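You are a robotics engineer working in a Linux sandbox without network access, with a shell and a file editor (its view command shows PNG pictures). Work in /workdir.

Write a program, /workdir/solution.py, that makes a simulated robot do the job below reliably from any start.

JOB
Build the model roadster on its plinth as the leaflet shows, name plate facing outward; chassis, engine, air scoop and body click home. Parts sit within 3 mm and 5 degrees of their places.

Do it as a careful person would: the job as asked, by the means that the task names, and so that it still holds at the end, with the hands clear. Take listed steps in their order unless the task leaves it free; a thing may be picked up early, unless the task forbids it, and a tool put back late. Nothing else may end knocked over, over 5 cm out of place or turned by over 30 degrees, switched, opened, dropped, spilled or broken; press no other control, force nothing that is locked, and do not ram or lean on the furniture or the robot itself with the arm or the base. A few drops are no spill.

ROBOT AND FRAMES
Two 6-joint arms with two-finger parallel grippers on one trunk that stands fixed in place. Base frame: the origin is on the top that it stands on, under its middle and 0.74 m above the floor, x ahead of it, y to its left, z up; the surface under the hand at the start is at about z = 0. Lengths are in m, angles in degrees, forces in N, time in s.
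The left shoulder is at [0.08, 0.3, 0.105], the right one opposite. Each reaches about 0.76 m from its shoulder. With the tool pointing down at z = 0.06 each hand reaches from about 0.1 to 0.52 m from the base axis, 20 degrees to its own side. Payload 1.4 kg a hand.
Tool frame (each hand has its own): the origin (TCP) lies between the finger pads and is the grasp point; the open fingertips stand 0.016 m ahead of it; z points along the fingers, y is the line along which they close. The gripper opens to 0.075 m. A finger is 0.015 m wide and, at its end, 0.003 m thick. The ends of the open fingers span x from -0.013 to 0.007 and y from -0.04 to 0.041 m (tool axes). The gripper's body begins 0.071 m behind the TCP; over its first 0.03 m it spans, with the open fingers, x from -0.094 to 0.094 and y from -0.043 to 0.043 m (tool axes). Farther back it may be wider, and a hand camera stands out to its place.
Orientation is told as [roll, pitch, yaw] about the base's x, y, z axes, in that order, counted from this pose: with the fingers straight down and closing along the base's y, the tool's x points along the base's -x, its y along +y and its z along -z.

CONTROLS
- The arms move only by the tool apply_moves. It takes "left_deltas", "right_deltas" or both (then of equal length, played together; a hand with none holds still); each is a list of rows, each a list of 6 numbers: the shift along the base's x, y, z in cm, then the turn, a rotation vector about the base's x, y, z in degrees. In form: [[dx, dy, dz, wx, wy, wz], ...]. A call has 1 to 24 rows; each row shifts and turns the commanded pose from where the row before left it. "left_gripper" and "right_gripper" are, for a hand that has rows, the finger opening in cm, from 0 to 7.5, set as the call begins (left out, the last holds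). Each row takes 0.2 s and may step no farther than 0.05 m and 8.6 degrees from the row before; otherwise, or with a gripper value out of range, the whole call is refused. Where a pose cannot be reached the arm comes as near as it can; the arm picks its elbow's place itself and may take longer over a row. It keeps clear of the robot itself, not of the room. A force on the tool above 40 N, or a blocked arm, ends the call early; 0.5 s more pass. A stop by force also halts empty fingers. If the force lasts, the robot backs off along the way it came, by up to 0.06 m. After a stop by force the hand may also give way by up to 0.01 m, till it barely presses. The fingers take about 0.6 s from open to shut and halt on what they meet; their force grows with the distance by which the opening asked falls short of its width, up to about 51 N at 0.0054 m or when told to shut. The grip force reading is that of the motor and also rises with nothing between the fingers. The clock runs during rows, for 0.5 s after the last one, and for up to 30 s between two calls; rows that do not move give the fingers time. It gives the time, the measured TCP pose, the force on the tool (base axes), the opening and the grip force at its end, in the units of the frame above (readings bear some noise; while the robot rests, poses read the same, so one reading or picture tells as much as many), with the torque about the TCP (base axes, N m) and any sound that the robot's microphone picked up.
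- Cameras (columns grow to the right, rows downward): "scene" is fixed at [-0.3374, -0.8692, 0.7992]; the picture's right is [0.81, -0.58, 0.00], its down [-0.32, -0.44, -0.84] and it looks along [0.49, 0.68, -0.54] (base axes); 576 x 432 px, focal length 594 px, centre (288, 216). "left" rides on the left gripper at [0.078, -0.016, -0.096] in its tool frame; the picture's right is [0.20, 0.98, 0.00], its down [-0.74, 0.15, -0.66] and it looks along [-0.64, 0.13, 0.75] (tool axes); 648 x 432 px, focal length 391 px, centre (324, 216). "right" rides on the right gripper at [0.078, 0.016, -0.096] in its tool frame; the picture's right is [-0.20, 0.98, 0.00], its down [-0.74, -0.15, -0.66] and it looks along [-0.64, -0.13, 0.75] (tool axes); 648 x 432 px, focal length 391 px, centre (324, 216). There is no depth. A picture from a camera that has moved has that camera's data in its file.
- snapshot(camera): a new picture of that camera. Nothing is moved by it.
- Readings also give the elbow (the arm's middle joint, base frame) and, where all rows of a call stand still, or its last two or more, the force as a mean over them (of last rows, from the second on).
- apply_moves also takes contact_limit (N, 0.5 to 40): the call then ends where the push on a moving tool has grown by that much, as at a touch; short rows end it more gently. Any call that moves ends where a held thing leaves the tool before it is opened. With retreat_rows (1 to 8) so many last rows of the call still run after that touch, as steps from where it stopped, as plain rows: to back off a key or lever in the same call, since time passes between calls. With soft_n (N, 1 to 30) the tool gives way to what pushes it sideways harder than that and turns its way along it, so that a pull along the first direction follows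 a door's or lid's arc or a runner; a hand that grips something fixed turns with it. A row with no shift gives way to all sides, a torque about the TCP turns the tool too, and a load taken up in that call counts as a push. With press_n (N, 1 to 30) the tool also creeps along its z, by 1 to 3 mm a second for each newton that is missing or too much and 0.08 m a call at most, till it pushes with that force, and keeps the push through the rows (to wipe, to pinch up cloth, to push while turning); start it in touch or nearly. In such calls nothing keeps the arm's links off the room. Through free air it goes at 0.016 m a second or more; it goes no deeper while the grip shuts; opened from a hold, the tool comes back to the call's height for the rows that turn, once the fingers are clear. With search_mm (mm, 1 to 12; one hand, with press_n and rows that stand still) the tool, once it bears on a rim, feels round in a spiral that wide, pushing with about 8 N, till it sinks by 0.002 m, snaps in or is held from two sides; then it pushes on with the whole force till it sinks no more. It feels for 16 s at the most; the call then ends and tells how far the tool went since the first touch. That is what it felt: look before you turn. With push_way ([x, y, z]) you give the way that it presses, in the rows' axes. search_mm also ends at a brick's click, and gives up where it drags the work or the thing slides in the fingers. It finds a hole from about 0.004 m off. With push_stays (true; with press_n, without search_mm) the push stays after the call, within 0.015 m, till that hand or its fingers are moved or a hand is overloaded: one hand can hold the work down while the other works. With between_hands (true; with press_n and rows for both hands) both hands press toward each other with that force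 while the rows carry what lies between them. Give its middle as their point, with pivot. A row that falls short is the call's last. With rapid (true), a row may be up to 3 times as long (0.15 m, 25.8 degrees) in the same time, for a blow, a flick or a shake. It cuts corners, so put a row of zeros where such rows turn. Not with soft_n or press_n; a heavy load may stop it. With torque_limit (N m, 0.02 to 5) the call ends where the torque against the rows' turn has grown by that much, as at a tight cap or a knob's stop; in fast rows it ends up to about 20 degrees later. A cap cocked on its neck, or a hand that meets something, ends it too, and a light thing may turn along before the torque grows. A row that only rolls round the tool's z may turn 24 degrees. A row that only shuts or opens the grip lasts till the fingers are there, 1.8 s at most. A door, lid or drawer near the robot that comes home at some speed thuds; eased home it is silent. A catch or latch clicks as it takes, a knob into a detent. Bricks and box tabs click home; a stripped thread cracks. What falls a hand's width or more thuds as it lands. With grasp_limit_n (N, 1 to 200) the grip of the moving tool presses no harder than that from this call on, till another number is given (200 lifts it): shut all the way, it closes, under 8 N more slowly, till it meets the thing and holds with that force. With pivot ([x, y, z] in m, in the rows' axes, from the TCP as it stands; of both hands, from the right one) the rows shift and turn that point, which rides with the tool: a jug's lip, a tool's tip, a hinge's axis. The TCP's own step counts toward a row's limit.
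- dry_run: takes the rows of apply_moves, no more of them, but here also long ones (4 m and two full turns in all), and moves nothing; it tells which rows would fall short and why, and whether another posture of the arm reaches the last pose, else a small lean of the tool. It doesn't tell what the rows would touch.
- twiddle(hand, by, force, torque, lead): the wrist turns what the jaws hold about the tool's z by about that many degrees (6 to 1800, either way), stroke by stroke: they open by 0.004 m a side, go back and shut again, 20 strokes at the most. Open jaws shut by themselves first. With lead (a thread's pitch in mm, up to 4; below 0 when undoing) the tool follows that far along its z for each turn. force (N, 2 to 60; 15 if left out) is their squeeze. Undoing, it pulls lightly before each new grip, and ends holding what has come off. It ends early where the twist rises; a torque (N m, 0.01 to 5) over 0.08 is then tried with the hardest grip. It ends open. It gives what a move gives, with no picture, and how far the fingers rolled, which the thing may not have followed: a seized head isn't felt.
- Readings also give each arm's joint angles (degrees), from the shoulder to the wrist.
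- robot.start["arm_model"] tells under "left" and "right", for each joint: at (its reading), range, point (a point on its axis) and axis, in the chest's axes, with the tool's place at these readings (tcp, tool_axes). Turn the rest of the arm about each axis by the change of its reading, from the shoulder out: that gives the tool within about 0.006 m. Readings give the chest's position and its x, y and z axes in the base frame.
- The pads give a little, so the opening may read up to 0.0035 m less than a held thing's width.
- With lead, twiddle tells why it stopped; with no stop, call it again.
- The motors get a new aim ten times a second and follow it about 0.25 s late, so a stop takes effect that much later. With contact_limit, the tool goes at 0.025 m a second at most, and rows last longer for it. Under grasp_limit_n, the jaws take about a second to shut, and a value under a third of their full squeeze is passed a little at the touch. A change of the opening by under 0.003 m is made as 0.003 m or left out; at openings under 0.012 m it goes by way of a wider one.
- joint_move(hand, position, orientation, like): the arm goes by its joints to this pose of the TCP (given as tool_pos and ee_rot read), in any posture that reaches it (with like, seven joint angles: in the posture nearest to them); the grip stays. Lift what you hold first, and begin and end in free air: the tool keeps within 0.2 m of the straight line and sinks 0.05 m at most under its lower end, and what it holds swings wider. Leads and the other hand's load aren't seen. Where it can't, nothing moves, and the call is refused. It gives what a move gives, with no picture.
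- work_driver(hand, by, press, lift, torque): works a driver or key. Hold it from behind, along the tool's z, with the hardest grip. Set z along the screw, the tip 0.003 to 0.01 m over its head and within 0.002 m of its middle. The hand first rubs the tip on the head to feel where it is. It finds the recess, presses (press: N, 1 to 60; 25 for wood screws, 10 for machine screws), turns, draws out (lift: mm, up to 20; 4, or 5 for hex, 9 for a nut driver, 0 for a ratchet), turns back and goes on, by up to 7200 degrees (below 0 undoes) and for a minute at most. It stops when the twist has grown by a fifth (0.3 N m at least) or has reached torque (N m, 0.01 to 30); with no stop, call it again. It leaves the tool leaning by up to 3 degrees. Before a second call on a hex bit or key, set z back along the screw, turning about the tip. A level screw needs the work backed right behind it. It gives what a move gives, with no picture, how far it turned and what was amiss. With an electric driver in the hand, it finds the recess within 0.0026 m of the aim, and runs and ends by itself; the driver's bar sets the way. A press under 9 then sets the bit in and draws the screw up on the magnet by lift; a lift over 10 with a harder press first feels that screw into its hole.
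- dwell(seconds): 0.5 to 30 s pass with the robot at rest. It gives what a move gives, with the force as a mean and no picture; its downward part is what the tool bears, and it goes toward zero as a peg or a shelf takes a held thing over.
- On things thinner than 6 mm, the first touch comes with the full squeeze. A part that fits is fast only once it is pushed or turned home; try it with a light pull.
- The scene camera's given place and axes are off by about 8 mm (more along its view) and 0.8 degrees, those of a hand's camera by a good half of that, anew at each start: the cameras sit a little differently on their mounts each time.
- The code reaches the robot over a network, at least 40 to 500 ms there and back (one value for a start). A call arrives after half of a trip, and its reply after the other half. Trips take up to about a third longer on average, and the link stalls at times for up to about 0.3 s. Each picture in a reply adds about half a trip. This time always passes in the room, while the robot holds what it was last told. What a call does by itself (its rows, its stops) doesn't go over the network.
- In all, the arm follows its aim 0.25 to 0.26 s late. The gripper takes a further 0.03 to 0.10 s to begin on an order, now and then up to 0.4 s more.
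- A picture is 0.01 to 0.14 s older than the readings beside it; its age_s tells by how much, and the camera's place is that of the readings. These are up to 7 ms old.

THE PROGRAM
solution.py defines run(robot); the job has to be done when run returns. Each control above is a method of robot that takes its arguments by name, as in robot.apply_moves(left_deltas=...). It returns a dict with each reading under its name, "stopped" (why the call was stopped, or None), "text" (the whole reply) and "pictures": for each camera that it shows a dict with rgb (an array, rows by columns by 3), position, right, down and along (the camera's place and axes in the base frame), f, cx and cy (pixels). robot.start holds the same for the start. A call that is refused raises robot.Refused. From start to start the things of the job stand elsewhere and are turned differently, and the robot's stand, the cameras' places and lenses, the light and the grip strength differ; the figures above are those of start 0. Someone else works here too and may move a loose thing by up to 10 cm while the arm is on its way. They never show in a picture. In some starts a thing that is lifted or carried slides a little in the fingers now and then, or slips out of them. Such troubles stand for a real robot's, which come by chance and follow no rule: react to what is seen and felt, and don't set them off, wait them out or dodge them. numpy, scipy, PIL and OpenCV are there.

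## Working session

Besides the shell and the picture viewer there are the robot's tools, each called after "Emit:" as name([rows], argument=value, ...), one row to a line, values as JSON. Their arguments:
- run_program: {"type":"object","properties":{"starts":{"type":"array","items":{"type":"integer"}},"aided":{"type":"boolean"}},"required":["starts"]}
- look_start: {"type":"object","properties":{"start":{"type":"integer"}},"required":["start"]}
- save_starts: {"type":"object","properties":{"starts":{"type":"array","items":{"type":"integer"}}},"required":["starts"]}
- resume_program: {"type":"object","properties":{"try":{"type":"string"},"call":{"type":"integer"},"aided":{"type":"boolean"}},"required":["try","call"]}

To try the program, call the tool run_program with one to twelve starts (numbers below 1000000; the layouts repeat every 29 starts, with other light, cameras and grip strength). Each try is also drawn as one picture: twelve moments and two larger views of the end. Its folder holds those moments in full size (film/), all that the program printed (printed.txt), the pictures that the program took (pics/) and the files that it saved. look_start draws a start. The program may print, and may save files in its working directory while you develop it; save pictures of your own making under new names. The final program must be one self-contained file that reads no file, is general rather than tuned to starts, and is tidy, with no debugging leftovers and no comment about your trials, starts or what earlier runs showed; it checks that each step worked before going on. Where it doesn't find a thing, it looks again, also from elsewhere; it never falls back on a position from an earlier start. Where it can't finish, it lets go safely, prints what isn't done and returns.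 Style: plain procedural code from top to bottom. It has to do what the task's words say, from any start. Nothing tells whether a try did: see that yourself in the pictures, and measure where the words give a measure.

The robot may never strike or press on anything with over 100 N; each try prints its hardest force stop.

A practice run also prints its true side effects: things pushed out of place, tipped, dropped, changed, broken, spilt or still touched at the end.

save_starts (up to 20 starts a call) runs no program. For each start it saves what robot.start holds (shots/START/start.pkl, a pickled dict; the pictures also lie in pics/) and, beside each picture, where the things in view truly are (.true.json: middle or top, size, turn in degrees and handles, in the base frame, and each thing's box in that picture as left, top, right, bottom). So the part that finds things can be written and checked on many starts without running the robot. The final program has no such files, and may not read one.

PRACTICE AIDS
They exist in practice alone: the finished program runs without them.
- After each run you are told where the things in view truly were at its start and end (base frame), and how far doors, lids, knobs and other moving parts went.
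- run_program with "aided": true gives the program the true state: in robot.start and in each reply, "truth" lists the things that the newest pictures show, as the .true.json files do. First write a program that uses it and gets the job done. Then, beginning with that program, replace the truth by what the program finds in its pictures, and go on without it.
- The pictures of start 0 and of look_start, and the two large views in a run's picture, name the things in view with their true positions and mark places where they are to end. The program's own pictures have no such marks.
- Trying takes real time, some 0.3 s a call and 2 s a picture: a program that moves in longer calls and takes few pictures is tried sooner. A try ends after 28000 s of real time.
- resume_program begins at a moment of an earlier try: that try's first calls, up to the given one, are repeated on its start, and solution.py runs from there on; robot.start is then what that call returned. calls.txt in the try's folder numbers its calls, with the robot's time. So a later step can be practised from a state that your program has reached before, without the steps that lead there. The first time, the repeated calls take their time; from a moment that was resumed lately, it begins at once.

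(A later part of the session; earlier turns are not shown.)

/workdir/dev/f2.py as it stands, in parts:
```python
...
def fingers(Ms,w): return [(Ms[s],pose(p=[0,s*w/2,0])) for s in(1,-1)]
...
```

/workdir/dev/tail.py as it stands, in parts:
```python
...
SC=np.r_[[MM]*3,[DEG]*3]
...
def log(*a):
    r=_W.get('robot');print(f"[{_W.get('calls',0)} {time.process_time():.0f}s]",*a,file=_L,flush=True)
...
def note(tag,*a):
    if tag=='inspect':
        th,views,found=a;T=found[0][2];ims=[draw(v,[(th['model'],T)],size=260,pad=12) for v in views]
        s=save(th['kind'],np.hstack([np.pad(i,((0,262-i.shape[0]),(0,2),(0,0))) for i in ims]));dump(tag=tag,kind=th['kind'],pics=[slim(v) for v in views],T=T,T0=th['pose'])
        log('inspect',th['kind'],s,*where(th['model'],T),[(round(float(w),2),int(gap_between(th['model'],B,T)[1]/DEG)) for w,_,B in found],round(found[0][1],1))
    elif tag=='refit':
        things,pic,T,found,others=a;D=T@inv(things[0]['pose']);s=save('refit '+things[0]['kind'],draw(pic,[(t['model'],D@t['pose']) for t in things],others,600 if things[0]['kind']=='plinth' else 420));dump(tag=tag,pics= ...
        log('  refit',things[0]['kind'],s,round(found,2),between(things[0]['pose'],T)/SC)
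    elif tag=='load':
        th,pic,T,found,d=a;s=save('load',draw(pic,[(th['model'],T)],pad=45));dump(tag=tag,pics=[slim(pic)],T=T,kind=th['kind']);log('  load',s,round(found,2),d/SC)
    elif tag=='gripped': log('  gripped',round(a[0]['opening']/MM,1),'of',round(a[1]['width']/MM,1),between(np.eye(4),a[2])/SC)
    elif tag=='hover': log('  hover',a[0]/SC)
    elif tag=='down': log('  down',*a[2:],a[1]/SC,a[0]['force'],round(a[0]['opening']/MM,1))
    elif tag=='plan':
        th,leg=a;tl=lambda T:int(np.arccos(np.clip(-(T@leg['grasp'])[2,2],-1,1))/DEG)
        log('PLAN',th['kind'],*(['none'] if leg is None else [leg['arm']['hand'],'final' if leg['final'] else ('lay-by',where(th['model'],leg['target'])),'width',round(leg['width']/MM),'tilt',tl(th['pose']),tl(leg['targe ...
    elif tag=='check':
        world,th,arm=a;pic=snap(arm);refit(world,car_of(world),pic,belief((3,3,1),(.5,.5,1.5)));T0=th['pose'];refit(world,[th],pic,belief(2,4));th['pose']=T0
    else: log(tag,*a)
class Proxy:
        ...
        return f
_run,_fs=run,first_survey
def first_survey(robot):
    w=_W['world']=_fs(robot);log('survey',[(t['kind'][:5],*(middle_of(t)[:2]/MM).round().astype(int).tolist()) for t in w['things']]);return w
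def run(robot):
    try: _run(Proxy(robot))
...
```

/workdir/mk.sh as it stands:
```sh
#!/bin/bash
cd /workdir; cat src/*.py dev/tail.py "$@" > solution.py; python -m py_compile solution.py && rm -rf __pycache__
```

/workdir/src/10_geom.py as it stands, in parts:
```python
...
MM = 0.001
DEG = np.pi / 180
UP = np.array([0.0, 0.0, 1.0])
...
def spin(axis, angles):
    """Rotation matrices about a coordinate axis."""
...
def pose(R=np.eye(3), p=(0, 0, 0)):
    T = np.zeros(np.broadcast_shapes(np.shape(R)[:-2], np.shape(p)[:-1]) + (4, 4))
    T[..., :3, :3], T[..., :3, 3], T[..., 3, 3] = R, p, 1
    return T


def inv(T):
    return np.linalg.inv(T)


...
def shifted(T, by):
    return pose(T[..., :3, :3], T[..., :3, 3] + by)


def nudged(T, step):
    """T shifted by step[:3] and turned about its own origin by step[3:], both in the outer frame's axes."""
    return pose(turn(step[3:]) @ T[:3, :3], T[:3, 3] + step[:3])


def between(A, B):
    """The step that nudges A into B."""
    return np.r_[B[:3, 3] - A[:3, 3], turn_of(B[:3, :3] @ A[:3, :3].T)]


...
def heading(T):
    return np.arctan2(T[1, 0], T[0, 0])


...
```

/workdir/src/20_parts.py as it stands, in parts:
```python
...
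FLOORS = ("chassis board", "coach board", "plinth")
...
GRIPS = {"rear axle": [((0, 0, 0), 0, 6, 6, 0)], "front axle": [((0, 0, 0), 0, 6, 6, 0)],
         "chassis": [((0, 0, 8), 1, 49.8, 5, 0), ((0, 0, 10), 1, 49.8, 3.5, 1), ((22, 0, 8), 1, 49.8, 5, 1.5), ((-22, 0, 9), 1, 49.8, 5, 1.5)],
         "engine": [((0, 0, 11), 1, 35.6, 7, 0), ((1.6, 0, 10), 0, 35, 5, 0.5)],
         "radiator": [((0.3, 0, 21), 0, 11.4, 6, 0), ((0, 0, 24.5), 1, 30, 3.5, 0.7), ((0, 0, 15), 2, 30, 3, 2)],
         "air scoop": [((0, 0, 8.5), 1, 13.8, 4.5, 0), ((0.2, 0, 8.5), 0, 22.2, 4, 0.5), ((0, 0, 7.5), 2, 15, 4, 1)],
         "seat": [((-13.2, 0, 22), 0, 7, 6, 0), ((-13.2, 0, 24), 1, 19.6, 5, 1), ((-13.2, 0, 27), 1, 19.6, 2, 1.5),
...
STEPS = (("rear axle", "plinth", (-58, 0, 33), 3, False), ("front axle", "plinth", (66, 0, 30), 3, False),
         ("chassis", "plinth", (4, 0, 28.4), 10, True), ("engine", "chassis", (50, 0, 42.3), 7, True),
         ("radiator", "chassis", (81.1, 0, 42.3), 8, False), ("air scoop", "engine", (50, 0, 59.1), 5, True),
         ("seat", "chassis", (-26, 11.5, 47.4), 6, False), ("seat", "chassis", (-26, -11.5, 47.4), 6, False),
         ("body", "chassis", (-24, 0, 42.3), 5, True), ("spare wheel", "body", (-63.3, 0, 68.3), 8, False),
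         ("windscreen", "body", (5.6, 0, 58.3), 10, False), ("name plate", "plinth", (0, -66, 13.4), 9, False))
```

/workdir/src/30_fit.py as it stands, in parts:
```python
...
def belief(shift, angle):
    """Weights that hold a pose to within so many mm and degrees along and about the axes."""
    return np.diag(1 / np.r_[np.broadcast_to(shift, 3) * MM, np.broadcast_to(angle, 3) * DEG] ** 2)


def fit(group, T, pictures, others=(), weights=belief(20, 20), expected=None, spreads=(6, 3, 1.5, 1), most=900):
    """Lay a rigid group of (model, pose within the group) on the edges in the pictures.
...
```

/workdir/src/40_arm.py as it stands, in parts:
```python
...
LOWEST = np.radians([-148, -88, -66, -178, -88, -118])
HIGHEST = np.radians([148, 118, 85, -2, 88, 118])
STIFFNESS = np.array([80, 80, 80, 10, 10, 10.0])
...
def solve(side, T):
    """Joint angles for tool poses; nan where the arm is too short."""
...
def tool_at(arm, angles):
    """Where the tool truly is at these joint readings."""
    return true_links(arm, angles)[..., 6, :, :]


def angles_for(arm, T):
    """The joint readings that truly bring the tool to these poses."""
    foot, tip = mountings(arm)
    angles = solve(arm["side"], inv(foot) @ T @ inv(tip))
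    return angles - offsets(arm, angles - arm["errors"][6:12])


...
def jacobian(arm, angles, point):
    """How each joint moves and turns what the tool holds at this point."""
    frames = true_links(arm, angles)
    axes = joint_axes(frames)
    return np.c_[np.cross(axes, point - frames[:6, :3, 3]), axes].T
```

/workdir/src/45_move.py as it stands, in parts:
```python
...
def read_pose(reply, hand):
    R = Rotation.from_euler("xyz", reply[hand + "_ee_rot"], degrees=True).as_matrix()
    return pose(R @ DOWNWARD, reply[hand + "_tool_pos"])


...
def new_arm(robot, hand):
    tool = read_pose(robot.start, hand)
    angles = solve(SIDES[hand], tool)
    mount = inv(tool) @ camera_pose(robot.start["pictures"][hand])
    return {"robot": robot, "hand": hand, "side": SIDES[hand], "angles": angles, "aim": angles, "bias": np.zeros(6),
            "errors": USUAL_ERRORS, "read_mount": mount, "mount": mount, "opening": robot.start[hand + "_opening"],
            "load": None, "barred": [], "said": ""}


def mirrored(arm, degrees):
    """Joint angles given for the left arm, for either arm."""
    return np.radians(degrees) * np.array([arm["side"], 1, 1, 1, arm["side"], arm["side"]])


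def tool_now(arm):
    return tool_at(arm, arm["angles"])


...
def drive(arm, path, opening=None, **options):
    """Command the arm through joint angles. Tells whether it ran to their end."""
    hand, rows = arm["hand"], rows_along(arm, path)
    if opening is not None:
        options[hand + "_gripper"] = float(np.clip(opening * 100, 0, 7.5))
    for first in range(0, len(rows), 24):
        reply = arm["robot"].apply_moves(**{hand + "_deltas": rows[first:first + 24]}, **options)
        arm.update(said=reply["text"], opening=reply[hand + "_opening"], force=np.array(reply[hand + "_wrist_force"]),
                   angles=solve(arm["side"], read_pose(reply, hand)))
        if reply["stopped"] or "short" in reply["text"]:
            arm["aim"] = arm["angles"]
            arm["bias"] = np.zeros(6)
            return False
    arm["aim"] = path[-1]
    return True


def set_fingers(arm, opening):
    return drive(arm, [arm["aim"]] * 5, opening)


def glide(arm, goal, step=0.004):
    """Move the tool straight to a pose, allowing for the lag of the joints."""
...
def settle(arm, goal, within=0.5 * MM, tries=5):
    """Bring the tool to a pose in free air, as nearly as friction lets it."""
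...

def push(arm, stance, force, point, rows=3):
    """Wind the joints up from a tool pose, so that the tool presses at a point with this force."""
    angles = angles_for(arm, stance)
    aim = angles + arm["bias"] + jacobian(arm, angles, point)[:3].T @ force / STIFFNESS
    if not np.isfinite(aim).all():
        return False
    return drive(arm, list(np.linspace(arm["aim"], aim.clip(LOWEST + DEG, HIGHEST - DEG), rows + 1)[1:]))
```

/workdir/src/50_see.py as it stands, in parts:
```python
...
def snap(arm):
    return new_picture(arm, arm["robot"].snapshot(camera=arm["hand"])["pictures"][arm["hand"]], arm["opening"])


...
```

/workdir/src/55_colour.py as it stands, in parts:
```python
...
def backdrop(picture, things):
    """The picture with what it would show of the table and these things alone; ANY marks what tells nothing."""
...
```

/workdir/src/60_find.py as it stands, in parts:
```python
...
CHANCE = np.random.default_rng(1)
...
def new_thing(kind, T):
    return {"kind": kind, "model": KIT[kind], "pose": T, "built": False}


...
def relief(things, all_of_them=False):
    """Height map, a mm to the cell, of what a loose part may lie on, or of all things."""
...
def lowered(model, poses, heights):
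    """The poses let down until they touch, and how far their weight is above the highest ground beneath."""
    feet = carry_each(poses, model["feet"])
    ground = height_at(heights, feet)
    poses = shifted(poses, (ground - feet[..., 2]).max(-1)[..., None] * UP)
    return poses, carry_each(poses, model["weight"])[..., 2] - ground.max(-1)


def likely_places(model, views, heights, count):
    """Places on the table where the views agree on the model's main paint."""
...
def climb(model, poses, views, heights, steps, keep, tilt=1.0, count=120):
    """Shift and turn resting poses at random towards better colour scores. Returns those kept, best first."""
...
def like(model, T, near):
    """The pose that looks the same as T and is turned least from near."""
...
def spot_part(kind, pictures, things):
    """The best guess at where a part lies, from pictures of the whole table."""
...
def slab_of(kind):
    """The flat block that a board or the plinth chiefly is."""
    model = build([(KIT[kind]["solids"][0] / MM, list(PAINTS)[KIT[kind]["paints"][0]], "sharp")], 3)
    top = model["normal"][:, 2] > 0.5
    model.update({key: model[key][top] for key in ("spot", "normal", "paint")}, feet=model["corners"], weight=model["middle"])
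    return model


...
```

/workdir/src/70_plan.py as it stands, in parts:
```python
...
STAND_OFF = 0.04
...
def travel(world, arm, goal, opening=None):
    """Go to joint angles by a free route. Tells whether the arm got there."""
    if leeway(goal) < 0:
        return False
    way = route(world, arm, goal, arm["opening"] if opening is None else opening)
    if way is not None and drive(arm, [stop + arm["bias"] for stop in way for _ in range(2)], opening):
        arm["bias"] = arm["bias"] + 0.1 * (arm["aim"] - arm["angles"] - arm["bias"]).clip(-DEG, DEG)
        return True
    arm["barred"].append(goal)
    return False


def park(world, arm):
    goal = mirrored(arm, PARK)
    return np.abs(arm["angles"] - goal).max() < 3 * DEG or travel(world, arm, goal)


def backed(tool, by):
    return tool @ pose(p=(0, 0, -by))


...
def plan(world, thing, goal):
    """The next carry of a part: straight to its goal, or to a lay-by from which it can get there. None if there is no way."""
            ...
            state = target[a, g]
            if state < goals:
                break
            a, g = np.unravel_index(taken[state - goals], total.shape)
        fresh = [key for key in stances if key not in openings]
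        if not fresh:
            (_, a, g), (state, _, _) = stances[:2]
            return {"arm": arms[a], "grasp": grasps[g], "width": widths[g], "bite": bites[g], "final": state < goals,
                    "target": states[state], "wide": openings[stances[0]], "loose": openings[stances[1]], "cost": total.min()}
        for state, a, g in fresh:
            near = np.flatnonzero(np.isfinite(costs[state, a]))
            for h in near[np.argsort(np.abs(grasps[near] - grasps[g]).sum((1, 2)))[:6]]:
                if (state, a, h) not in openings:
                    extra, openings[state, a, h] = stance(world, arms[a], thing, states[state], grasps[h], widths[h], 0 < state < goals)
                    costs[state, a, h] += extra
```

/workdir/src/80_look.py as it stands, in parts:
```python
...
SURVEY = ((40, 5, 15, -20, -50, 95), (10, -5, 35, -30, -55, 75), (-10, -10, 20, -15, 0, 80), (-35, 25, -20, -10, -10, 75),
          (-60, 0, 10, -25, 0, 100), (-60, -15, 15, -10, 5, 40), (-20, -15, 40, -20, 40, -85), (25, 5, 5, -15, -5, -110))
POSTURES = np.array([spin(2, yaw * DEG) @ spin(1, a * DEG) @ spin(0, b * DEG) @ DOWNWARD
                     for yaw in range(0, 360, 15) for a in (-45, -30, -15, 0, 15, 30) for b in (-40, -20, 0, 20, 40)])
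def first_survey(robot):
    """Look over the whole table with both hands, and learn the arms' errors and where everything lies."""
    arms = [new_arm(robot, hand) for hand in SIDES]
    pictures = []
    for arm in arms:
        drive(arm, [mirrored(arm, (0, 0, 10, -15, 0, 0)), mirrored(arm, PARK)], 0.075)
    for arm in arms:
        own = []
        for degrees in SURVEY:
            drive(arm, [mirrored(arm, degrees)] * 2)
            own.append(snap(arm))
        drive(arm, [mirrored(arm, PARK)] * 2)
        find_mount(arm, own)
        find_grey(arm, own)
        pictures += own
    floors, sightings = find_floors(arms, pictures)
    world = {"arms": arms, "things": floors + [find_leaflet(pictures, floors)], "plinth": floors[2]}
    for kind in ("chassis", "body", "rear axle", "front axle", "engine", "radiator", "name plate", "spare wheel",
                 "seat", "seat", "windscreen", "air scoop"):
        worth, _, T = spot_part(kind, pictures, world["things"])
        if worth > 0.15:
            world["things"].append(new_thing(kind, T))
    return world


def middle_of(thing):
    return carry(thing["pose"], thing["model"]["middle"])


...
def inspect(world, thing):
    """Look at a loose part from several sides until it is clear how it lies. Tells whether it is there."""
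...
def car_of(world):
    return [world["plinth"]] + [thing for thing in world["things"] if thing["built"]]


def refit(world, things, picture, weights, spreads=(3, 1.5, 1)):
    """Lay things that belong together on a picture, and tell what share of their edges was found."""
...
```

```bash
cd /workdir; python - <<'EOF'
import re
def sub(path, old, new):
    s=open(path).read(); assert s.count(old)==1,(path,old,s.count(old)); open(path,'w').write(s.replace(old,new))

sub('src/45_move.py','''"load": None, "barred": [], "said": ""}''','''"load": None, "barred": [], "snaps": 0}''')
sub('src/45_move.py','''        arm.update(said=reply["text"], opening=reply[hand + "_opening"], force=np.array(reply[hand + "_wrist_force"]),
                   angles=solve(arm["side"], read_pose(reply, hand)))
''','''        arm.update(opening=reply[hand + "_opening"], angles=solve(arm["side"], read_pose(reply, hand)))
        arm["snaps"] += "snap" in reply["text"] or "click" in reply["text"]
''')
s=open('src/45_move.py').read()
s=s[:s.index('def push(')]+'''def push(arm, stances, force, point):
    """Wind the joints up from each of these tool poses in turn, so that the tool presses down at a point with this force."""
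    angles = angles_for(arm, np.array(stances))
    aims = angles + arm["bias"] - force * jacobian(arm, angles[0], point)[2] / STIFFNESS
    if not np.isfinite(aims).all():
        return False
    aims = aims.clip(LOWEST + DEG, HIGHEST - DEG)
    return drive(arm, [(arm["aim"] + aims[0]) / 2, *aims, aims[-1]])


def holding(arm):
    """Whether the fingers stand as far apart as the part that they took."""
    return abs(arm["opening"] - arm["width"] + 0.0015) < 0.0035 and arm["opening"] > 0.001
'''
open('src/45_move.py','w').write(s)
sub('src/70_plan.py','''    arm["barred"].append(goal)
    return False''','''    if not arm["load"] or holding(arm):
        arm["barred"].append(goal)
    return False''')

s=open('src/80_look.py').read()
s=s.replace('''    for kind in ("chassis", "body", "rear axle", "front axle", "engine", "radiator", "name plate", "spare wheel",
                 "seat", "seat", "windscreen", "air scoop"):
        worth, _, T = spot_part(kind, pictures, world["things"])
        if worth > 0.15:
            world["things"].append(new_thing(kind, T))
    return world
''','''    spot_parts(world, pictures)
    return world


def spot_parts(world, pictures):
    """Forget the loose parts and find them anew, the large ones first."""
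    world["things"] = [thing for thing in world["things"] if thing["built"] or thing["kind"] not in GRIPS]
    missing = list(BY_SIZE)
    for thing in car_of(world)[1:]:
        missing.remove(thing["kind"])
    for kind in missing:
        worth, _, T = spot_part(kind, pictures, world["things"])
        if worth > 0.15:
            world["things"].append(new_thing(kind, T))
    note("survey", world)


def survey_again(world):
    """Look over the whole table once more, from slightly other places, for whatever has been moved."""
    pictures = []
    for arm, other in zip(world["arms"], world["arms"][::-1]):
        park(world, other)
        for degrees in SURVEY:
            if travel(world, arm, mirrored(arm, degrees + CHANCE.uniform(-4, 4, 6)), 0.075):
                pictures.append(snap(arm))
    if not pictures:
        return
    views, flat = [backdrop(picture, []) for picture in pictures], relief([])
    for floor in world["things"][:len(FLOORS)]:
        things = car_of(world) if floor is world["plinth"] else [floor]
        group, slab = [(thing["model"], inv(floor["pose"]) @ thing["pose"]) for thing in things], slab_of(floor["kind"])
        poses = [pose(spin(2, heading(floor["pose"]) + a * DEG), p) for p in likely_places(slab, views, flat, 4)
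                 for a in (-20, 0, 20) if np.linalg.norm(p - floor["pose"][:3, 3]) < 0.16]
        poses = climb(slab, np.array(poses + [floor["pose"]]), views, flat, np.geomspace(0.02, 0.001, 12), 2, 0, 500)
        fits = [fit(group, T, pictures, (), belief((8, 8, 0.3), (0.1, 0.1, 3)), None, (6, 3, 1.5), 150) for T in (floor["pose"], poses[0])]
        T = fits[int(fits[1][1] > fits[0][1] + 0.05)][0]
        for thing, (_, L) in zip(things, group):
            thing["pose"] = T @ L
    spot_parts(world, pictures)
''')
s=s.replace('''POSTURES =''','''BY_SIZE = ("chassis", "body", "rear axle", "front axle", "engine", "radiator", "name plate", "spare wheel", "seat", "seat",
           "windscreen", "air scoop")
POSTURES =''')
open('src/80_look.py','w').write(s)
EOF
cat > src/90_work.py <<'EOF'


# ---------------------------------------------------------------- taking, carrying and fitting parts

def turned_weights(R, weights):
    """Weights given in the axes of R, in the outer axes."""
    return block_diag(R, R) @ weights @ block_diag(R, R).T


def carried(arm):
    """Bring the pose of the part in the hand up to date, and give it."""
    arm["load"]["pose"] = tool_now(arm) @ arm["held"]
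    return arm["load"]["pose"]


def see_load(arm, leg, picture):
    """Find in a picture how the part sits in the fingers. Tells whether it was seen."""
    thing, tool = arm["load"], tool_at(arm, picture["angles"])
    pinch = tool @ pose(p=(0, 0, 0.016 - leg["bite"]))
    local = inv(pinch) @ tool @ arm["held"]
    weights = turned_weights(pinch[:3, :3], belief((1.5, 0.4, 0.7), (0.7, 3, 0.7)))
    fitted, found, _ = fit([(thing["model"], local)], pinch, [picture], (), weights, None, (4, 2, 1.2, 1), 500)
    note("load", thing, picture, fitted @ local, found, between(pinch, fitted) @ block_diag(pinch[:3, :3], pinch[:3, :3]))
    if found > 0.45:
        arm["held"] = inv(tool) @ fitted @ local
    carried(arm)
    return found > 0.45


def take(world, thing, leg):
    """Grip a part and lift it. Tells whether it is in the hand."""
    arm, grasp = leg["arm"], leg["grasp"]
    if not all(other is arm or park(world, other) for other in world["arms"]):
        return False
    if not travel(world, arm, angles_for(arm, backed(thing["pose"] @ grasp, STAND_OFF)), leg["wide"]):
        return False
    before = thing["pose"]
    if refit(world, [thing], snap(arm), belief((2, 2, 0.4), (0.7, 0.7, 3))) < 0.5:
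        return False
    tool = like(thing["model"], thing["pose"], before) @ grasp
    if not (glide(arm, backed(tool, 0.014), 0.008) and settle(arm, backed(tool, 0.014), MM) and glide(arm, tool) and settle(arm, tool, 0.8 * MM, 2)):
        glide(arm, backed(tool_now(arm), STAND_OFF))
        return False
    taken = inv(tool_now(arm)) @ tool
    set_fingers(arm, 0)
    set_fingers(arm, 0)
    note("gripped", arm, leg, taken)
    slip = between(np.eye(4), taken) * (1, 0, 1, 0, 1, 0)
    arm.update(load=thing, width=leg["width"], held=nudged(np.eye(4), slip) @ inv(grasp))
    for rise, step in ((0.015, 0.003), (0.02, 0.008)):
        if holding(arm):
            glide(arm, shifted(tool_now(arm), rise * UP), step)
    if not holding(arm):
        let_go(world, arm, leg["wide"])
        return False
    see_load(arm, leg, snap(arm))
    return True


def let_go(world, arm, opening):
    """Open the fingers where they are and draw them away."""
    thing = arm["load"]
    thing["pose"] = lowered(thing["model"], carried(arm), relief(world["things"]))[0]
    arm["load"] = None
    drive(arm, [arm["angles"] + arm["bias"]])
    set_fingers(arm, opening)
    away = tool_now(arm)
    glide(arm, backed(away, 0.015))
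    glide(arm, backed(away, STAND_OFF), 0.01)


def tool_for(arm, T):
    """The tool pose that brings the part in the hand to pose T."""
    return like(arm["load"]["model"], T, carried(arm)) @ inv(arm["held"])


def bring(world, arm, T):
    """Carry the part in the hand to pose T. Tells whether it got there."""
    return holding(arm) and travel(world, arm, angles_for(arm, T @ inv(arm["held"]))) and holding(arm)


def lay_down(world, leg, places):
    """Put the part in the hand down in the first of these poses that it can be brought to."""
    arm = leg["arm"]
    for T in places:
        if bring(world, arm, shifted(T, 0.025 * UP)):
            see_load(arm, leg, snap(arm))
            settle(arm, tool_for(arm, shifted(T, 0.01 * UP)))
            glide(arm, tool_for(arm, shifted(T, -0.0015 * UP)), 0.003)
            break
    let_go(world, arm, leg["wide"])


def place_for(world, step):
    """Where a step's part belongs, going by where the thing lies that it goes on."""
    _, on, place, _, _ = step
    base = next(thing for thing in car_of(world) if thing["kind"] == on)
    return base["pose"] @ pose(p=np.subtract(place, base.get("place", (0, 0, 0))) * MM)


def hover(world, leg, step, height):
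    """Hold the part this high over its place and take both in again. Tells whether both were seen."""
    arm = leg["arm"]
    settle(arm, tool_for(arm, shifted(place_for(world, step), height * UP)), 0.7 * MM, 3)
    if not holding(arm):
        return False
    picture = snap(arm)
    seen = see_load(arm, leg, picture)
    return refit(world, car_of(world), picture, belief((3, 3, 1), (0.5, 0.5, 1.5))) > 0.45 and seen


def shortfall(arm, goal):
    """The step from its goal to where the part in the hand is."""
    return between(goal, like(arm["load"]["model"], carried(arm), goal))


def bear_down(arm, goal, force, sway=0.0):
    """Press the part in the hand down in the bearing of its goal, working it round by so much. Gives its height over the goal."""
    model = arm["load"]["model"]
    here, angles = pose(like(model, goal, carried(arm))[:3, :3], carried(arm)[:3, 3]), np.arange(9 if sway else 0) * 45 * DEG
    twist = min(sway / model["radius"] / 4, 2.5 * DEG)
    moves = [(sway * np.cos(a), sway * np.sin(a), 0, 0, 0, twist * np.sin(2 * a)) for a in angles] + [(0,) * 6]
    push(arm, [nudged(here, np.array(move)) @ inv(arm["held"]) for move in moves], force, here[:3, 3])
    note("down", arm, shortfall(arm, goal), force, sway)
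    return shortfall(arm, goal)[2]


def insert(world, leg, step, dither):
    """Lower the part in the hand into its place and push it home. Tells whether it went home."""
    arm, (_, _, _, depth, clicks) = leg["arm"], step
    goal, entered, snaps = place_for(world, step), max(depth - 3.5, 2) * MM, arm["snaps"]
    settle(arm, tool_for(arm, shifted(goal, (depth * MM + 0.002) * UP + dither)), 0.4 * MM)
    note("hover", shortfall(arm, goal))
    glide(arm, tool_for(arm, shifted(goal, dither)), 0.002)
    high = shortfall(arm, goal)[2]
    note("down", arm, shortfall(arm, goal), 0, 0)
    for force, sway in ((3, 0), (3, 0.004), (2, 0.007), (7, 0.004)):
        if holding(arm) and (high > entered or not sway):
            high = bear_down(arm, goal, force, sway)
    if not holding(arm) or high > entered and arm["snaps"] == snaps:
        return False
    for force in (7, 12, 17, 22, 27, 33) if clicks else (4,):
        if holding(arm) and (arm["snaps"] == snaps or not clicks):
            bear_down(arm, goal, force)
    return bear_down(arm, goal, 1) < 2 * MM and not clicks or arm["snaps"] > snaps


def mount(world, thing, leg, step):
    """Fit the part in the hand to the car. Tells whether it went home; if not, it may still be in the hand."""
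    arm, (kind, _, place, depth, _) = leg["arm"], step
    heights = [0.046, 0.03] if kind == "body" else [depth * MM + 0.02]
    if not (bring(world, arm, shifted(leg["target"], heights[0] * UP)) and all(hover(world, leg, step, h) for h in heights)):
        return False
    for attempt in range(7):
        dither = min(attempt // 2, 1) * 0.8 * MM * spin(2, attempt * 144 * DEG)[0]
        if not hover(world, leg, step, depth * MM + 0.004):
            break
        if insert(world, leg, step, dither):
            let_go(world, arm, leg["loose"])
            thing.update(pose=place_for(world, step), built=True, place=place)
            note("check", world, thing, arm)
            return True
        glide(arm, shifted(tool_now(arm), 0.006 * UP))
    glide(arm, tool_for(arm, shifted(place_for(world, step), heights[0] * UP)))
    return False


def locate(world, kind):
    """A loose part of this kind, looked at from near by; None if it is nowhere to be seen."""
    for round_ in range(4):
        if round_:
            survey_again(world)
        for thing in world["things"]:
            if thing["kind"] == kind and not thing["built"] and inspect(world, thing):
                return thing
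    return None


def assemble(world, step):
    """Do one step of the leaflet. Tells whether it is done."""
    for _ in range(8):
        thing = locate(world, step[0])
        if thing is None:
            return False
        leg = plan(world, thing, place_for(world, step))
        note("plan", thing, leg)
        if leg is None:
            survey_again(world)
        elif take(world, thing, leg):
            if not leg["final"]:
                lay_down(world, leg, [leg["target"], leg["origin"]])
            elif mount(world, thing, leg, step):
                return True
            else:
                lay_down(world, leg, [leg["origin"]])
                survey_again(world)
    return False


def run(robot):
    world = first_survey(robot)
    for step in STEPS:
        if not assemble(world, step):
            print("Not done: the", step[0], "and the steps after it.")
            break
    for arm in world["arms"]:
        park(world, arm)
EOF
python - <<'EOF'
def sub(path, old, new):
    s=open(path).read(); assert s.count(old)==1,(path,old,s.count(old)); open(path,'w').write(s.replace(old,new))
sub('/workdir/src/70_plan.py','''"target": states[state], "wide"''','''"origin": states[0], "target": states[state], "wide"''')
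sub('/workdir/dev/tail.py','''    elif tag=='down': log('  down',*a[2:],a[1]/SC,a[0]['force'],round(a[0]['opening']/MM,1))''','''    elif tag=='down': log('  down',a[2],round(a[3]/MM),a[1]/SC,round(a[0]['opening']/MM,1))
    elif tag=='survey': _W['world']=a[0];log('survey',[(t['kind'][:5],*(middle_of(t)[:2]/MM).round().astype(int).tolist()) for t in a[0]['things'] if not t['built']])''')
sub('/workdir/dev/tail.py','''_run,_fs=run,first_survey
def first_survey(robot):
    w=_W['world']=_fs(robot);log('survey',[(t['kind'][:5],*(middle_of(t)[:2]/MM).round().astype(int).tolist()) for t in w['things']]);return w
''','''_run=run
''')
sub('/workdir/dev/tail.py','''th['pose']=T0
    else''','''log('DONE',th['kind'],between(place_for(world,next(s for s in STEPS if s[2]==th['place'])),like(th['model'],th['pose'],T0))/SC);th['pose']=T0
    else''')
EOF
./mk.sh
```

```text
(no output)
```

Emit:
run_program(starts=[0,5])

```text
start 0: the program ran to its end; ended at 1647 s after 818 calls; force stops 0; side effects: none; picture: runs/016_start0/film.png
truly, at the start (base frame, m): model plinth middle [0.239, 0.018, 0.019], turned -114.0 degrees; thin-tyred axle middle [0.39, 0.371, 0.022], turned 114.0 degrees; fat-tyred axle middle [0.258, 0.206, 0.025], turned -101.0 degrees; model radiator middle [0.402, 0.144, 0.015], turned -93.0 degrees; bucket seat middle [0.39, 0.035, 0.016], turned -85.0 degrees; bucket seat middle [0.353, -0.25, 0.022], turned 96.0 degrees; spare wheel middle [0.317, -0.322, 0.015], turned -86.0 degrees; model windscreen middle [0.382, -0.197, 0.02], turned -176.0 degrees; name plate middle [0.388, -0.302, 0.019], turned -86.0 degrees; model chassis middle [0.226, 0.349, 0.019], turned 58.0 degrees; model engine middle [0.422, 0.233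, 0.017], turned 173.0 degrees; air scoop middle [0.381, 0.289, 0.014], turned -132.0 degrees; roadster body middle [0.224, -0.238, 0.023], turned -169.0 degrees; chassis parts board middle [0.33, 0.29, 0.005], turned -90.0 degrees; coach parts board middle [0.308, -0.257, 0.008], turned -86.0 degrees; flannel middle [0.276, 0.55, 0.016], its own corners [[0.392, 0.6, 0.001], [0.328, 0.517, 0.001], [0.198, 0.481, 0.001], [0.202, 0.631, 0.001]], 33% lying open
truly, at the end (base frame, m): model plinth middle [0.239, 0.018, 0.019], turned -114.0 degrees; thin-tyred axle middle [0.22, -0.045, 0.03], turned 66.0 degrees; fat-tyred axle middle [0.27, 0.069, 0.033], turned -114.0 degrees; spare wheel middle [0.317, -0.322, 0.015], turned -86.0 degrees; model windscreen middle [0.382, -0.197, 0.02], turned -176.0 degrees; name plate middle [0.388, -0.302, 0.019], turned -86.0 degrees; model chassis middle [0.244, 0.011, 0.041], turned -114.0 degrees; roadster body middle [0.224, -0.238, 0.023], turned -169.0 degrees; flannel middle [0.276, 0.55, 0.016], its own corners [[0.392, 0.6, 0.001], [0.328, 0.517, 0.001], [0.198, 0.481, 0.001], [0.202, 0.631, 0.001]], 33% lying open; chassis parts board middle [0.33, 0.29, 0.005], turned -90.0 degrees; coach parts board middle [0.308, -0.257, 0.008], turned -86.0 degrees; orange t-shirt middle [0.065, -0.716, 0.026], its own corners (two of the hem, then the upper outer ends) [[-0.024, -0.669, 0.002], [0.093, -0.787, 0.002], [0.112, -0.765, 0.016], [0.043, -0.642, 0.001]], the middle of its top edge [0.173, -0.78, 0.008], 20% lying open
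Not done: the body and the steps after it.

start 5: the program ran to its end; ended at 1158 s after 486 calls; force stops 0; side effects: none; picture: runs/016_start5/film.png
truly, at the start (base frame, m): model plinth middle [0.274, 0.076, 0.019], turned -89.0 degrees; thin-tyred axle middle [0.336, 0.404, 0.022], turned 0.0 degrees; fat-tyred axle middle [0.314, 0.278, 0.026], turned -147.0 degrees; model radiator middle [0.289, 0.407, 0.021], turned -170.0 degrees; bucket seat middle [0.35, -0.069, 0.02], turned -76.0 degrees; bucket seat middle [0.449, -0.099, 0.02], turned -33.0 degrees; model windscreen middle [0.408, -0.135, 0.02], turned -180.0 degrees; name plate middle [0.408, -0.24, 0.019], turned -90.0 degrees; model chassis middle [0.211, 0.327, 0.017], turned 81.0 degrees; model engine middle [0.452, 0.396, 0.015], turned 17.0 degrees; air scoop middle [0.408, 0.34, 0.014], turned -90.0 degrees; roadster body middle [0.227, -0.115, 0.023], turned -4.0 degrees; chassis parts board middle [0.33, 0.34, 0.005], turned -90.0 degrees; coach parts board middle [0.33, -0.19, 0.008], turned -90.0 degrees; roadster leaflet middle [0.57, 0.07, 0.133], turned -90.0 degrees; flannel middle [0.276, 0.6, 0.016], its own corners [[0.392, 0.65, 0.001], [0.328, 0.567, 0.001], [0.198, 0.531, 0.001], [0.202, 0.681, 0.001]], 33% lying open
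truly, at the end (base frame, m): model plinth middle [0.274, 0.076, 0.019], turned -89.0 degrees; thin-tyred axle middle [0.283, 0.01, 0.03], turned 92.0 degrees; fat-tyred axle middle [0.28, 0.134, 0.033], turned -89.0 degrees; model radiator middle [0.289, 0.407, 0.021], turned -170.0 degrees; bucket seat middle [0.35, -0.069, 0.02], turned -76.0 degrees; bucket seat middle [0.449, -0.099, 0.02], turned -33.0 degrees; spare wheel middle [0.335, -0.255, 0.015], turned -90.0 degrees; model windscreen middle [0.408, -0.135, 0.02], turned -180.0 degrees; name plate middle [0.408, -0.24, 0.019], turned -90.0 degrees; model chassis middle [0.211, 0.327, 0.017], turned 82.0 degrees; model engine middle [0.452, 0.396, 0.015], turned 17.0 degrees; air scoop middle [0.408, 0.34, 0.014], turned -90.0 degrees; roadster body middle [0.227, -0.115, 0.023], turned -4.0 degrees; flannel middle [0.276, 0.6, 0.016], its own corners [[0.392, 0.65, 0.001], [0.328, 0.567, 0.001], [0.197, 0.531, 0.001], [0.202, 0.681, 0.001]], 33% lying open; chassis parts board middle [0.33, 0.34, 0.005], turned -90.0 degrees; orange t-shirt middle [0.065, -0.666, 0.026], its own corners (two of the hem, then the upper outer ends) [[-0.024, -0.619, 0.002], [0.093, -0.737, 0.002], [0.112, -0.715, 0.016], [0.043, -0.592, 0.001]], the middle of its top edge [0.173, -0.73, 0.008], 20% lying open
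Not done: the chassis and the steps after it.
```

```bash
cd /workdir; cat > lg.sh <<'EOF'
#!/bin/bash
# lg.sh run [pattern]
f=$(ls -d /workdir/runs/$1*|head -1); grep -E "${2:-.}" $f/log.txt | sed 's/np.float64//g; s/  */ /g; s/\[ /[/g; s/ [0-9]*s\]/]/; s/\. / /g; s/\.\]/]/g' | cut -c1-${3:-150}
EOF
chmod +x lg.sh; ./lg.sh 016_start0 "PLAN|DONE|!!|down|survey" | head -90; echo; ./lg.sh 016_start5 | sed -n '/DONE front/,$p' | head -30
```

```text
[36] survey [('chass', 343, 289), ('coach', 318, -259), ('plint', 251, 17), ('leafl', 574, -24), ('chass', 239, 348), ('body', 234, -240), ('rear ', 2
[46] PLAN rear axle left final width 6 tilt 1 0 cost 0.2
[70] down 0 0 [-0.4 0.3 0.2 -0 -0.1 0 ] 4.8
[71] down 3 0 [-0.9 -0.2 0 -0.1 -0.2 0 ] 4.8
[72] down 4 0 [-0.9 -0.3 0.1 -0.1 -0.2 0 ] 4.8
[73] down 1 0 [-1 -0.4 0.3 -0.1 -0.2 0 ] 4.8
[78] DONE rear axle [0 0.1 -0 -0.1 -0.2 0 ]
[84] PLAN front axle left final width 6 tilt 0 15 cost 0.4
[108] down 0 0 [-0.6 -1 0.3 -0.1 -0.2 -0.2] 4.8
[109] down 3 0 [-0 -0.5 -0.5 -0.1 -0.2 -0.1] 4.8
[110] down 4 0 [0.9 -0.3 -1.1 -0.1 -0.2 0 ] 4.8
[111] down 1 0 [0.2 -1.1 -0.6 0 0 -0.2] 4.8
[116] DONE front axle [0.2 -0.2 -0.3 -0.2 -0.4 -0.2]
[126] PLAN chassis left final width 50 tilt 0 0 cost 0.2
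[153] down 0 0 [0.5 -0.4 8.2 -0.5 -0 0.2] 49.6
[154] down 3 0 [-1.3 -0.8 2.2 0.1 0.8 0 ] 49.6
[155] down 7 0 [-1.4 -1.4 0.2 0.1 0.6 0 ] 49.6
[156] down 12 0 [-2.5 -1.9 -0.1 0 0.4 -0.2] 49.6
[157] down 17 0 [-2.6 -1.5 -0.5 0.1 0.5 -0.1] 49.6
[158] !! ['heard: snap'] None
[158] down 22 0 [-3.5 -1.7 -1.7 0.1 0.6 -0.2] 49.6
[159] down 1 0 [-2.4 -2 -0.1 -0.2 0.2 -0.2] 49.6
[164] DONE chassis [-0.1 -0.2 -0 0 -0.3 -0.4]
[178] PLAN engine left final width 35 tilt 7 7 cost 1.0
[203] down 0 0 [-0.1 -0.6 1.6 0 0 0.1] 34.0
[204] down 3 0 [-0.1 -0.5 1.8 0.1 -0 0.1] 34.0
[205] down 7 0 [-0.4 -0.6 0.8 0.1 -0.1 0 ] 34.0
[206] down 12 0 [-0.3 -0.4 0.2 0.1 -0.1 0 ] 34.0
[207] !! ['heard: snap'] None
[207] down 17 0 [-0.3 -0.2 -1.1 0.2 -0.2 0 ] 34.0
[208] down 1 0 [-0.9 -0.8 0.4 -0.2 -0.1 0 ] 34.0
[213] DONE engine [-0.6 -0.1 0.9 -1 -1.3 -0.1]
[221] PLAN radiator right final width 30 tilt 36 37 cost 5.9
[247] down 0 0 [0.4 1 -1.2 0.2 0.1 0 ] 28.8
[248] down 3 0 [0.1 0.7 -2 -0 0 0.1] 28.8
[249] down 4 0 [0.1 0.6 -2.3 -0 -0 -0 ] 28.8
[250] down 1 0 [-0.3 1.6 -1.7 0.3 -0.1 0.1] 28.8
[255] DONE radiator [0.4 0.4 -0.4 -0.5 -0.1 -0.4]
[267] PLAN air scoop left final width 22 tilt 4 7 cost 1.2
[292] down 0 0 [0.1 -0.1 4.2 -0.1 -0.2 0.1] 21.2
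[293] down 3 0 [0.4 0.2 4.3 0.1 -0.1 -0 ] 21.2
[294] down 3 4 [0.3 0.5 4.3 0.4 0 -0.7] 21.2
[295] down 2 7 [1.1 -1.8 4.5 -0.2 0.3 0 ] 21.2
[296] down 7 4 [1.2 -1.9 4.1 0.4 0.1 -0.5] 21.2
[306] down 0 0 [1.6 -2.1 4.7 -0.5 -0.3 0.1] 21.2
[307] down 3 0 [1.7 -1.9 4.2 0.2 0.1 0.1] 21.2
[308] down 3 4 [1.2 -2.3 4.1 0.5 0.3 -0.4] 21.2
[309] down 2 7 [2 -4.5 4.6 -0.2 0 -0.1] 21.2
[310] down 7 4 [2.3 -4.3 4 0.5 -0.1 -0.7] 21.2
[320] down 0 0 [0.3 0.2 4.5 -0.2 -0.1 0.1] 21.2
[321] down 3 0 [-0.2 -0.1 4.4 0.1 0 -0.1] 21.2
[322] down 3 4 [-0.5 -0.4 4.4 0.3 0.3 -0.5] 21.2
[323] down 2 7 [-1 -2.2 4.9 0.1 0.3 -0.5] 21.2
[324] down 7 4 [-0.6 -1.7 4.1 0.8 -0 -0.3] 21.2
[335] down 0 0 [-0.3 -2.6 4.1 -0.3 -0.1 0 ] 21.2
[336] down 3 0 [-0 -2.3 4 -0.1 -0.1 0.1] 21.2
[337] down 3 4 [0.7 -2.6 4 0.3 -0.1 -0.5] 21.2
[338] down 2 7 [1.5 -5 4.2 -0.1 -0.2 -0.3] 21.2
[339] down 7 4 [1.5 -5 3.7 0.6 0.2 -0.4] 21.2
[350] down 0 0 [-1.1 -1.1 4.7 -0.3 -0.3 -0.1] 21.2
[351] down 3 0 [-1.7 -1.2 4.1 0.2 0.2 -0.2] 21.2
[352] down 3 4 [-1.6 -1.7 4.4 0.7 -0 -0.3] 21.2
[353] down 2 7 [-3 -3.9 4.4 0.3 0.5 -0.2] 21.2
[354] down 7 4 [-3.4 -3.9 3.9 0.9 0.1 -0.4] 21.2
[365] down 0 0 [0.8 -1.1 4 -0.1 -0.2 -0.1] 21.2
[366] down 3 0 [1.3 -0.9 3.9 0.1 -0.1 -0.1] 21.2
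[367] down 3 4 [0.7 -1.1 4.1 0.4 0 -0.6] 21.2
[368] down 2 7 [0.6 -5.2 4.5 -0.2 0.1 -0.2] 21.2
[369] down 7 4 [0.4 -5 3.8 0.9 -0.1 -0.2] 21.2
[380] down 0 0 [-0.7 0.3 4.1 0 0 0.4] 21.2
[381] down 3 0 [-1.4 0.2 4.3 0 -0.1 0.3] 21.2
[382] down 3 4 [-1.9 -0.7 4.2 0.5 0.2 -0.3] 21.2
[383] down 2 7 [-4.4 0.7 0.7 1.4 0.7 -0.1] 21.2
[384] down 7 0 [-5.1 0.4 -0.2 0.8 0.2 -0.1] 21.2
[385] down 12 0 [-4.1 1.2 -0.7 0.4 0.1 0.1] 21.2
[386] !! ['heard: snap'] None
[386] down 17 0 [-4.6 1.1 -2 0.5 -0.1 0 ] 21.2
[387] down 1 0 [-4.9 0.6 -0.7 0.2 0.1 -0 ] 21.2
[392] DONE air scoop [-1.2 0.2 1.5 0 -0.4 -0.4]
[400] PLAN seat right final width 7 tilt 7 7 cost 1.8
[425] down 0 0 [-0.4 -0.1 1.3 -0.1 -0.4 0.3] 6.0
[426] down 3 0 [-1 -0.6 -0.8 -0.3 -0.2 0 ] 6.0
[427] down 4 0 [-1.5 0.1 -0.9 0 -0.2 0.2] 6.0
[428] down 1 0 [-0.9 -0.3 -0.4 -0.1 -0.4 0.1] 6.0
[433] DONE seat [0.2 -0.1 1.1 0.6 0.8 0.2]
[440] PLAN seat left final width 7 tilt 15 15 cost 2.6
[465] down 0 0 [0.3 0.2 2.3 -0 -0 -0 ] 6.0
[466] down 3 0 [-0.4 -0.2 2.3 0 -0.1 0 ] 6.0
[467] down 4 0 [-0.2 0.1 2.1 0.1 -0.1 0 ] 6.0
[468] down 1 0 [-0.3 -0.3 2.3 0.2 -0 0 ] 6.0

[116] DONE front axle [0.1 -0.1 -0.4 0 -0.3 0.2]
[128] inspect chassis #19 [215 328 19] yaw 82 up [0.02, -0.13, 0.99] [(2.02, 0), (2.01, 0), (1.09, 179), (1.04, 179), (0.76, 179), (0.74, 178)] 2.8
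[128] PLAN chassis none
[163] survey [('chass', 333, 344), ('coach', 339, -187), ('plint', 280, 79), ('leafl', 579, 76), ('chass', 214, 329), ('body', 235, -113), ('engin', 4
[174] inspect chassis #20 [217 328 18] yaw 82 up [0.02, -0.12, 0.99] [(1.81, 0), (1.79, 0), (1.0, 179), (0.99, 179), (0.7, 179), (0.69, 175)] 2.8
[174] PLAN chassis none
[209] survey [('chass', 333, 344), ('coach', 339, -187), ('plint', 280, 79), ('leafl', 579, 76), ('chass', 213, 329), ('body', 236, -113), ('engin', 4
[220] inspect chassis #21 [216 328 19] yaw 82 up [0.02, -0.12, 0.99] [(2.1, 0), (2.09, 0), (2.08, 0), (1.02, 179), (0.71, 179), (0.69, 176)] 2.8
[220] PLAN chassis none
[255] survey [('chass', 333, 343), ('coach', 338, -187), ('plint', 280, 78), ('leafl', 579, 76), ('chass', 214, 329), ('body', 235, -113), ('engin', 4
[266] inspect chassis #22 [214 330 17] yaw 82 up [0.02, -0.12, 0.99] [(2.1, 0), (2.08, 0), (1.04, 179), (1.04, 179), (0.77, 176), (0.76, 179)] 2.8
[266] PLAN chassis none
[301] survey [('chass', 333, 344), ('coach', 339, -187), ('plint', 280, 79), ('leafl', 579, 76), ('chass', 213, 329), ('body', 235, -113), ('engin', 4
[312] inspect chassis #23 [215 329 18] yaw 82 up [0.02, -0.12, 0.99] [(1.92, 0), (1.9, 0), (0.97, 179), (0.96, 179), (0.73, 179), (0.71, 176)] 2.8
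[312] PLAN chassis none
[347] survey [('chass', 333, 344), ('coach', 339, -187), ('plint', 280, 79), ('leafl', 579, 76), ('chass', 214, 329), ('body', 236, -113), ('engin', 4
[358] inspect chassis #24 [216 330 17] yaw 82 up [0.03, -0.12, 0.99] [(1.91, 0), (1.87, 1), (1.83, 1), (1.0, 179), (0.7, 179), (0.69, 176)] 2.8
[358] PLAN chassis none
[393] survey [('chass', 333, 344), ('coach', 339, -187), ('plint', 280, 79), ('leafl', 579, 76), ('chass', 214, 330), ('body', 236, -113), ('engin', 4
[404] inspect chassis #25 [215 329 18] yaw 82 up [0.02, -0.12, 0.99] [(1.95, 0), (1.89, 0), (1.05, 179), (0.75, 179), (0.74, 175), (0.66, 179)] 2.8
[404] PLAN chassis none
[439] survey [('chass', 333, 344), ('coach', 339, -187), ('plint', 280, 78), ('leafl', 579, 76), ('chass', 214, 329), ('body', 235, -113), ('engin', 4
[450] inspect chassis #26 [216 329 18] yaw 82 up [0.02, -0.13, 0.99] [(1.81, 0), (1.77, 0), (0.99, 179), (0.95, 179), (0.76, 179), (0.69, 177)] 2.8
[450] PLAN chassis none
[485] survey [('chass', 333, 344), ('coach', 339, -187), ('plint', 280, 79), ('leafl', 579, 76), ('chass', 215, 329), ('body', 235, -112), ('engin', 4
[486] END
```

```bash
cd /workdir; ls runs/016_start0 runs/016_start0/pics | head -20; ls runs/016_start0/pics | wc -l; ls -l --time-style=full-iso runs/016_start0/o/001.jpg runs/016_start0/log.txt runs/016_start5/o/001.jpg runs/016_start5/log.txt runs/016_start0/film.png; tail -1 runs/016_start0/log.txt;  tail -1 runs/016_start5/log.txt; ./lg.sh 016_start0 | sed -n '/^\[465/,$p' | grep -v "survey" | head -40
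```

```text
runs/016_start0:
calls.txt
film
film.png
log.txt
o
pics
printed.txt
solution.py

runs/016_start0/pics:
000_left.json
000_left.png
000_right.json
000_right.png
000_scene.json
000_scene.png
005_left.json
005_left.png
008_left.json
484
-rw-r--r-- 1 agent agent 1294071 1970-01-01 00:00:00.000000000 +0000 runs/016_start0/film.png
-rw-r--r-- 1 agent agent   16658 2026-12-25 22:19:12.715460900 +0000 runs/016_start0/log.txt
-rw-r--r-- 1 agent agent   50365 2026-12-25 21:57:35.661454927 +0000 runs/016_start0/o/001.jpg
-rw-r--r-- 1 agent agent    6505 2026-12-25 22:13:50.546257521 +0000 runs/016_start5/log.txt
-rw-r--r-- 1 agent agent   50783 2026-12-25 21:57:30.869693475 +0000 runs/016_start5/o/001.jpg
[818 141s] END
[486 292s] END
[465] down 0 0 [0.3 0.2 2.3 -0 -0 -0 ] 6.0
[466] down 3 0 [-0.4 -0.2 2.3 0 -0.1 0 ] 6.0
[467] down 4 0 [-0.2 0.1 2.1 0.1 -0.1 0 ] 6.0
[468] down 1 0 [-0.3 -0.3 2.3 0.2 -0 0 ] 6.0
[471] load #85 0.65 [0.2 -0 -0.2 -0 -0.5 0 ]
[471] refit plinth #86 0.67 [0.3 0.3 0.3 -0.1 -0 -0 ]
[476] hover [-0.1 -0.9 7 -0.1 0 0.2]
[477] down 0 0 [0.6 -0.7 4.4 -0.3 -0.2 0.1] 6.0
[478] down 3 0 [-0.7 -0.3 2.9 0.4 0.2 0.1] 6.0
[479] down 3 4 [-0.6 -0.4 2 0.7 -0.1 -0.4] 6.0
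[480] down 4 0 [-0.3 -0 1.7 0.6 -0.1 -0.3] 6.0
[481] down 1 0 [-0.6 -0.5 1.9 0.4 -0.1 -0 ] 6.0
[486] refit plinth #87 0.67 [-0.7 -0.3 -0.3 0.1 -0.1 -0.1]
[486] refit seat #88 0.69 [-0.8 0.4 1 -0.2 -1.6 1.7]
[486] DONE seat [-0.8 0.4 1 -0.2 -1.6 1.7]
[496] inspect body #89 [233 -239 24] yaw -169 up [0.01, -0.0, 1.0] [(1.33, 0), (0.77, 179), (0.58, 179), (0.56, 7), (0.22, 178), (0.02, 176)] 2.8
[496] PLAN body none
[538] inspect body #90 [233 -239 24] yaw -169 up [0.0, 0.0, 1.0] [(1.31, 0), (1.31, 0), (0.64, 179), (0.63, 179), (0.11, 179), (-0.04, 179)] 2.9
[538] PLAN body none
[578] inspect body #91 [233 -239 24] yaw -169 up [0.01, -0.0, 1.0] [(1.41, 0), (1.41, 0), (0.63, 179), (0.61, 179), (0.19, 174), (-0.03, 179)] 2.9
[578] PLAN body none
[618] inspect body #92 [233 -239 24] yaw -169 up [0.01, -0.0, 1.0] [(1.35, 0), (1.35, 0), (1.35, 0), (0.64, 179), (0.61, 179), (0.1, 179), (-0.04, 179
[618] PLAN body none
[660] inspect body #93 [233 -239 24] yaw -169 up [0.01, 0.0, 1.0] [(1.4, 0), (1.4, 0), (0.87, 179), (0.63, 179), (0.61, 179), (0.09, 178), (-0.05, 178
[660] PLAN body none
[702] inspect body #94 [233 -239 24] yaw -169 up [0.01, -0.0, 1.0] [(1.35, 0), (1.35, 0), (1.35, 0), (0.64, 179), (0.18, 174), (-0.04, 176)] 2.9
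[702] PLAN body none
[742] inspect body #95 [233 -239 24] yaw -169 up [0.01, -0.0, 1.0] [(1.39, 0), (1.39, 0), (1.38, 0), (0.63, 179), (0.61, 179), (0.11, 177), (-0.04, 17
[742] PLAN body none
[784] inspect body #96 [233 -239 24] yaw -169 up [0.01, -0.0, 1.0] [(1.44, 0), (1.44, 0), (0.66, 179), (0.64, 179), (0.55, 176), (0.21, 173), (-0.03, 
[784] PLAN body none
[818] END
```

```bash
cd /workdir; ./lg.sh 016_start0 | sed -n '/DONE radiator/,/DONE air/p' | grep -v down | head -50; 
```

```text
[255] DONE radiator [0.4 0.4 -0.4 -0.5 -0.1 -0.4]
[263] inspect air scoop #47 [393 287 14] yaw 47 up [0.03, -0.01, 1.0] [(0.28, 0), (0.27, 160), (0.23, 179), (0.2, 177), (0.19, 90), (0.19, 179), (0.19
[267] inspect air scoop #48 [394 287 14] yaw -121 up [-0.03, -0.05, 1.0] [(0.4, 0), (0.39, 87), (0.39, 167), (0.34, 178), (0.34, 88), (0.32, 90), (0.3
[267] PLAN air scoop left final width 22 tilt 4 7 cost 1.2
[269] refit air scoop #49 0.59 [0 0.2 -0.1 0.1 -0.1 -2.3]
[274] gripped 21.2 of 22.2 [-0.3 0.1 -0.7 -0 -0.1 0.1]
[277] load #50 0.34 [0.9 -0.1 0.2 0.1 0 -0.1]
[282] load #51 0.65 [1.5 -0.1 0.3 0 0 0 ]
[282] refit plinth #52 0.66 [0.2 -0.9 -0.1 -0.3 0.1 0.4]
[286] load #53 0.55 [-0.9 -0 -0 0.1 -0.3 -0.1]
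[286] refit plinth #54 0.65 [0.2 -0.1 -0.7 0.2 -0.1 0.2]
[291] hover [-0.6 0.3 7 0.3 -0 -0.2]
[300] load #55 0.57 [-0.2 0 0.1 0.1 -0.3 -0.1]
[300] refit plinth #56 0.66 [-0.6 -0.5 0.1 0 0 -0.1]
[305] hover [-0.2 -0.7 8 0 0 -0 ]
[314] load #57 0.46 [0.5 0 -0 -0.1 0.2 0.1]
[314] refit plinth #58 0.66 [1.1 0.8 -0.2 0 -0 0.3]
[319] hover [0.4 0.6 5.7 0 0.2 0 ]
[329] load #59 0.58 [0.4 0 0.2 0 -0.1 -0 ]
[329] refit plinth #60 0.66 [-0.8 -0.4 0.2 0 -0 -0.2]
[334] hover [1.2 -1.1 9.7 0 -0 -0.1]
[344] load #61 0.62 [0 0.1 -0 0.1 0 -0.1]
[344] refit plinth #62 0.66 [0.7 0.3 -0.3 0 0 0.2]
[349] hover [0 -1.3 7.6 -0.2 -0.1 -0.1]
[359] load #63 0.47 [0.1 -0 -0 0 0.1 -0.1]
[359] refit plinth #64 0.66 [-1.2 -0.8 0.3 -0.1 0 -0.3]
[364] hover [1.6 -0.9 8 -0.1 -0.1 0 ]
[374] load #65 0.58 [-0.7 -0.1 -0.2 0 0.1 -0 ]
[374] refit plinth #66 0.66 [1.3 1.1 0.1 0 -0 0.3]
[379] hover [-1.6 -0.4 6.4 0.4 0.2 -0.1]
[386] !! ['heard: snap'] None
[392] refit plinth #67 0.66 [-1.2 -0.8 0.2 -0.2 0.1 -0.4]
[392] refit air scoop #68 0.75 [-1.2 0.2 1.5 0 -0.4 -0.4]
[392] DONE air scoop [-1.2 0.2 1.5 0 -0.4 -0.4]
```

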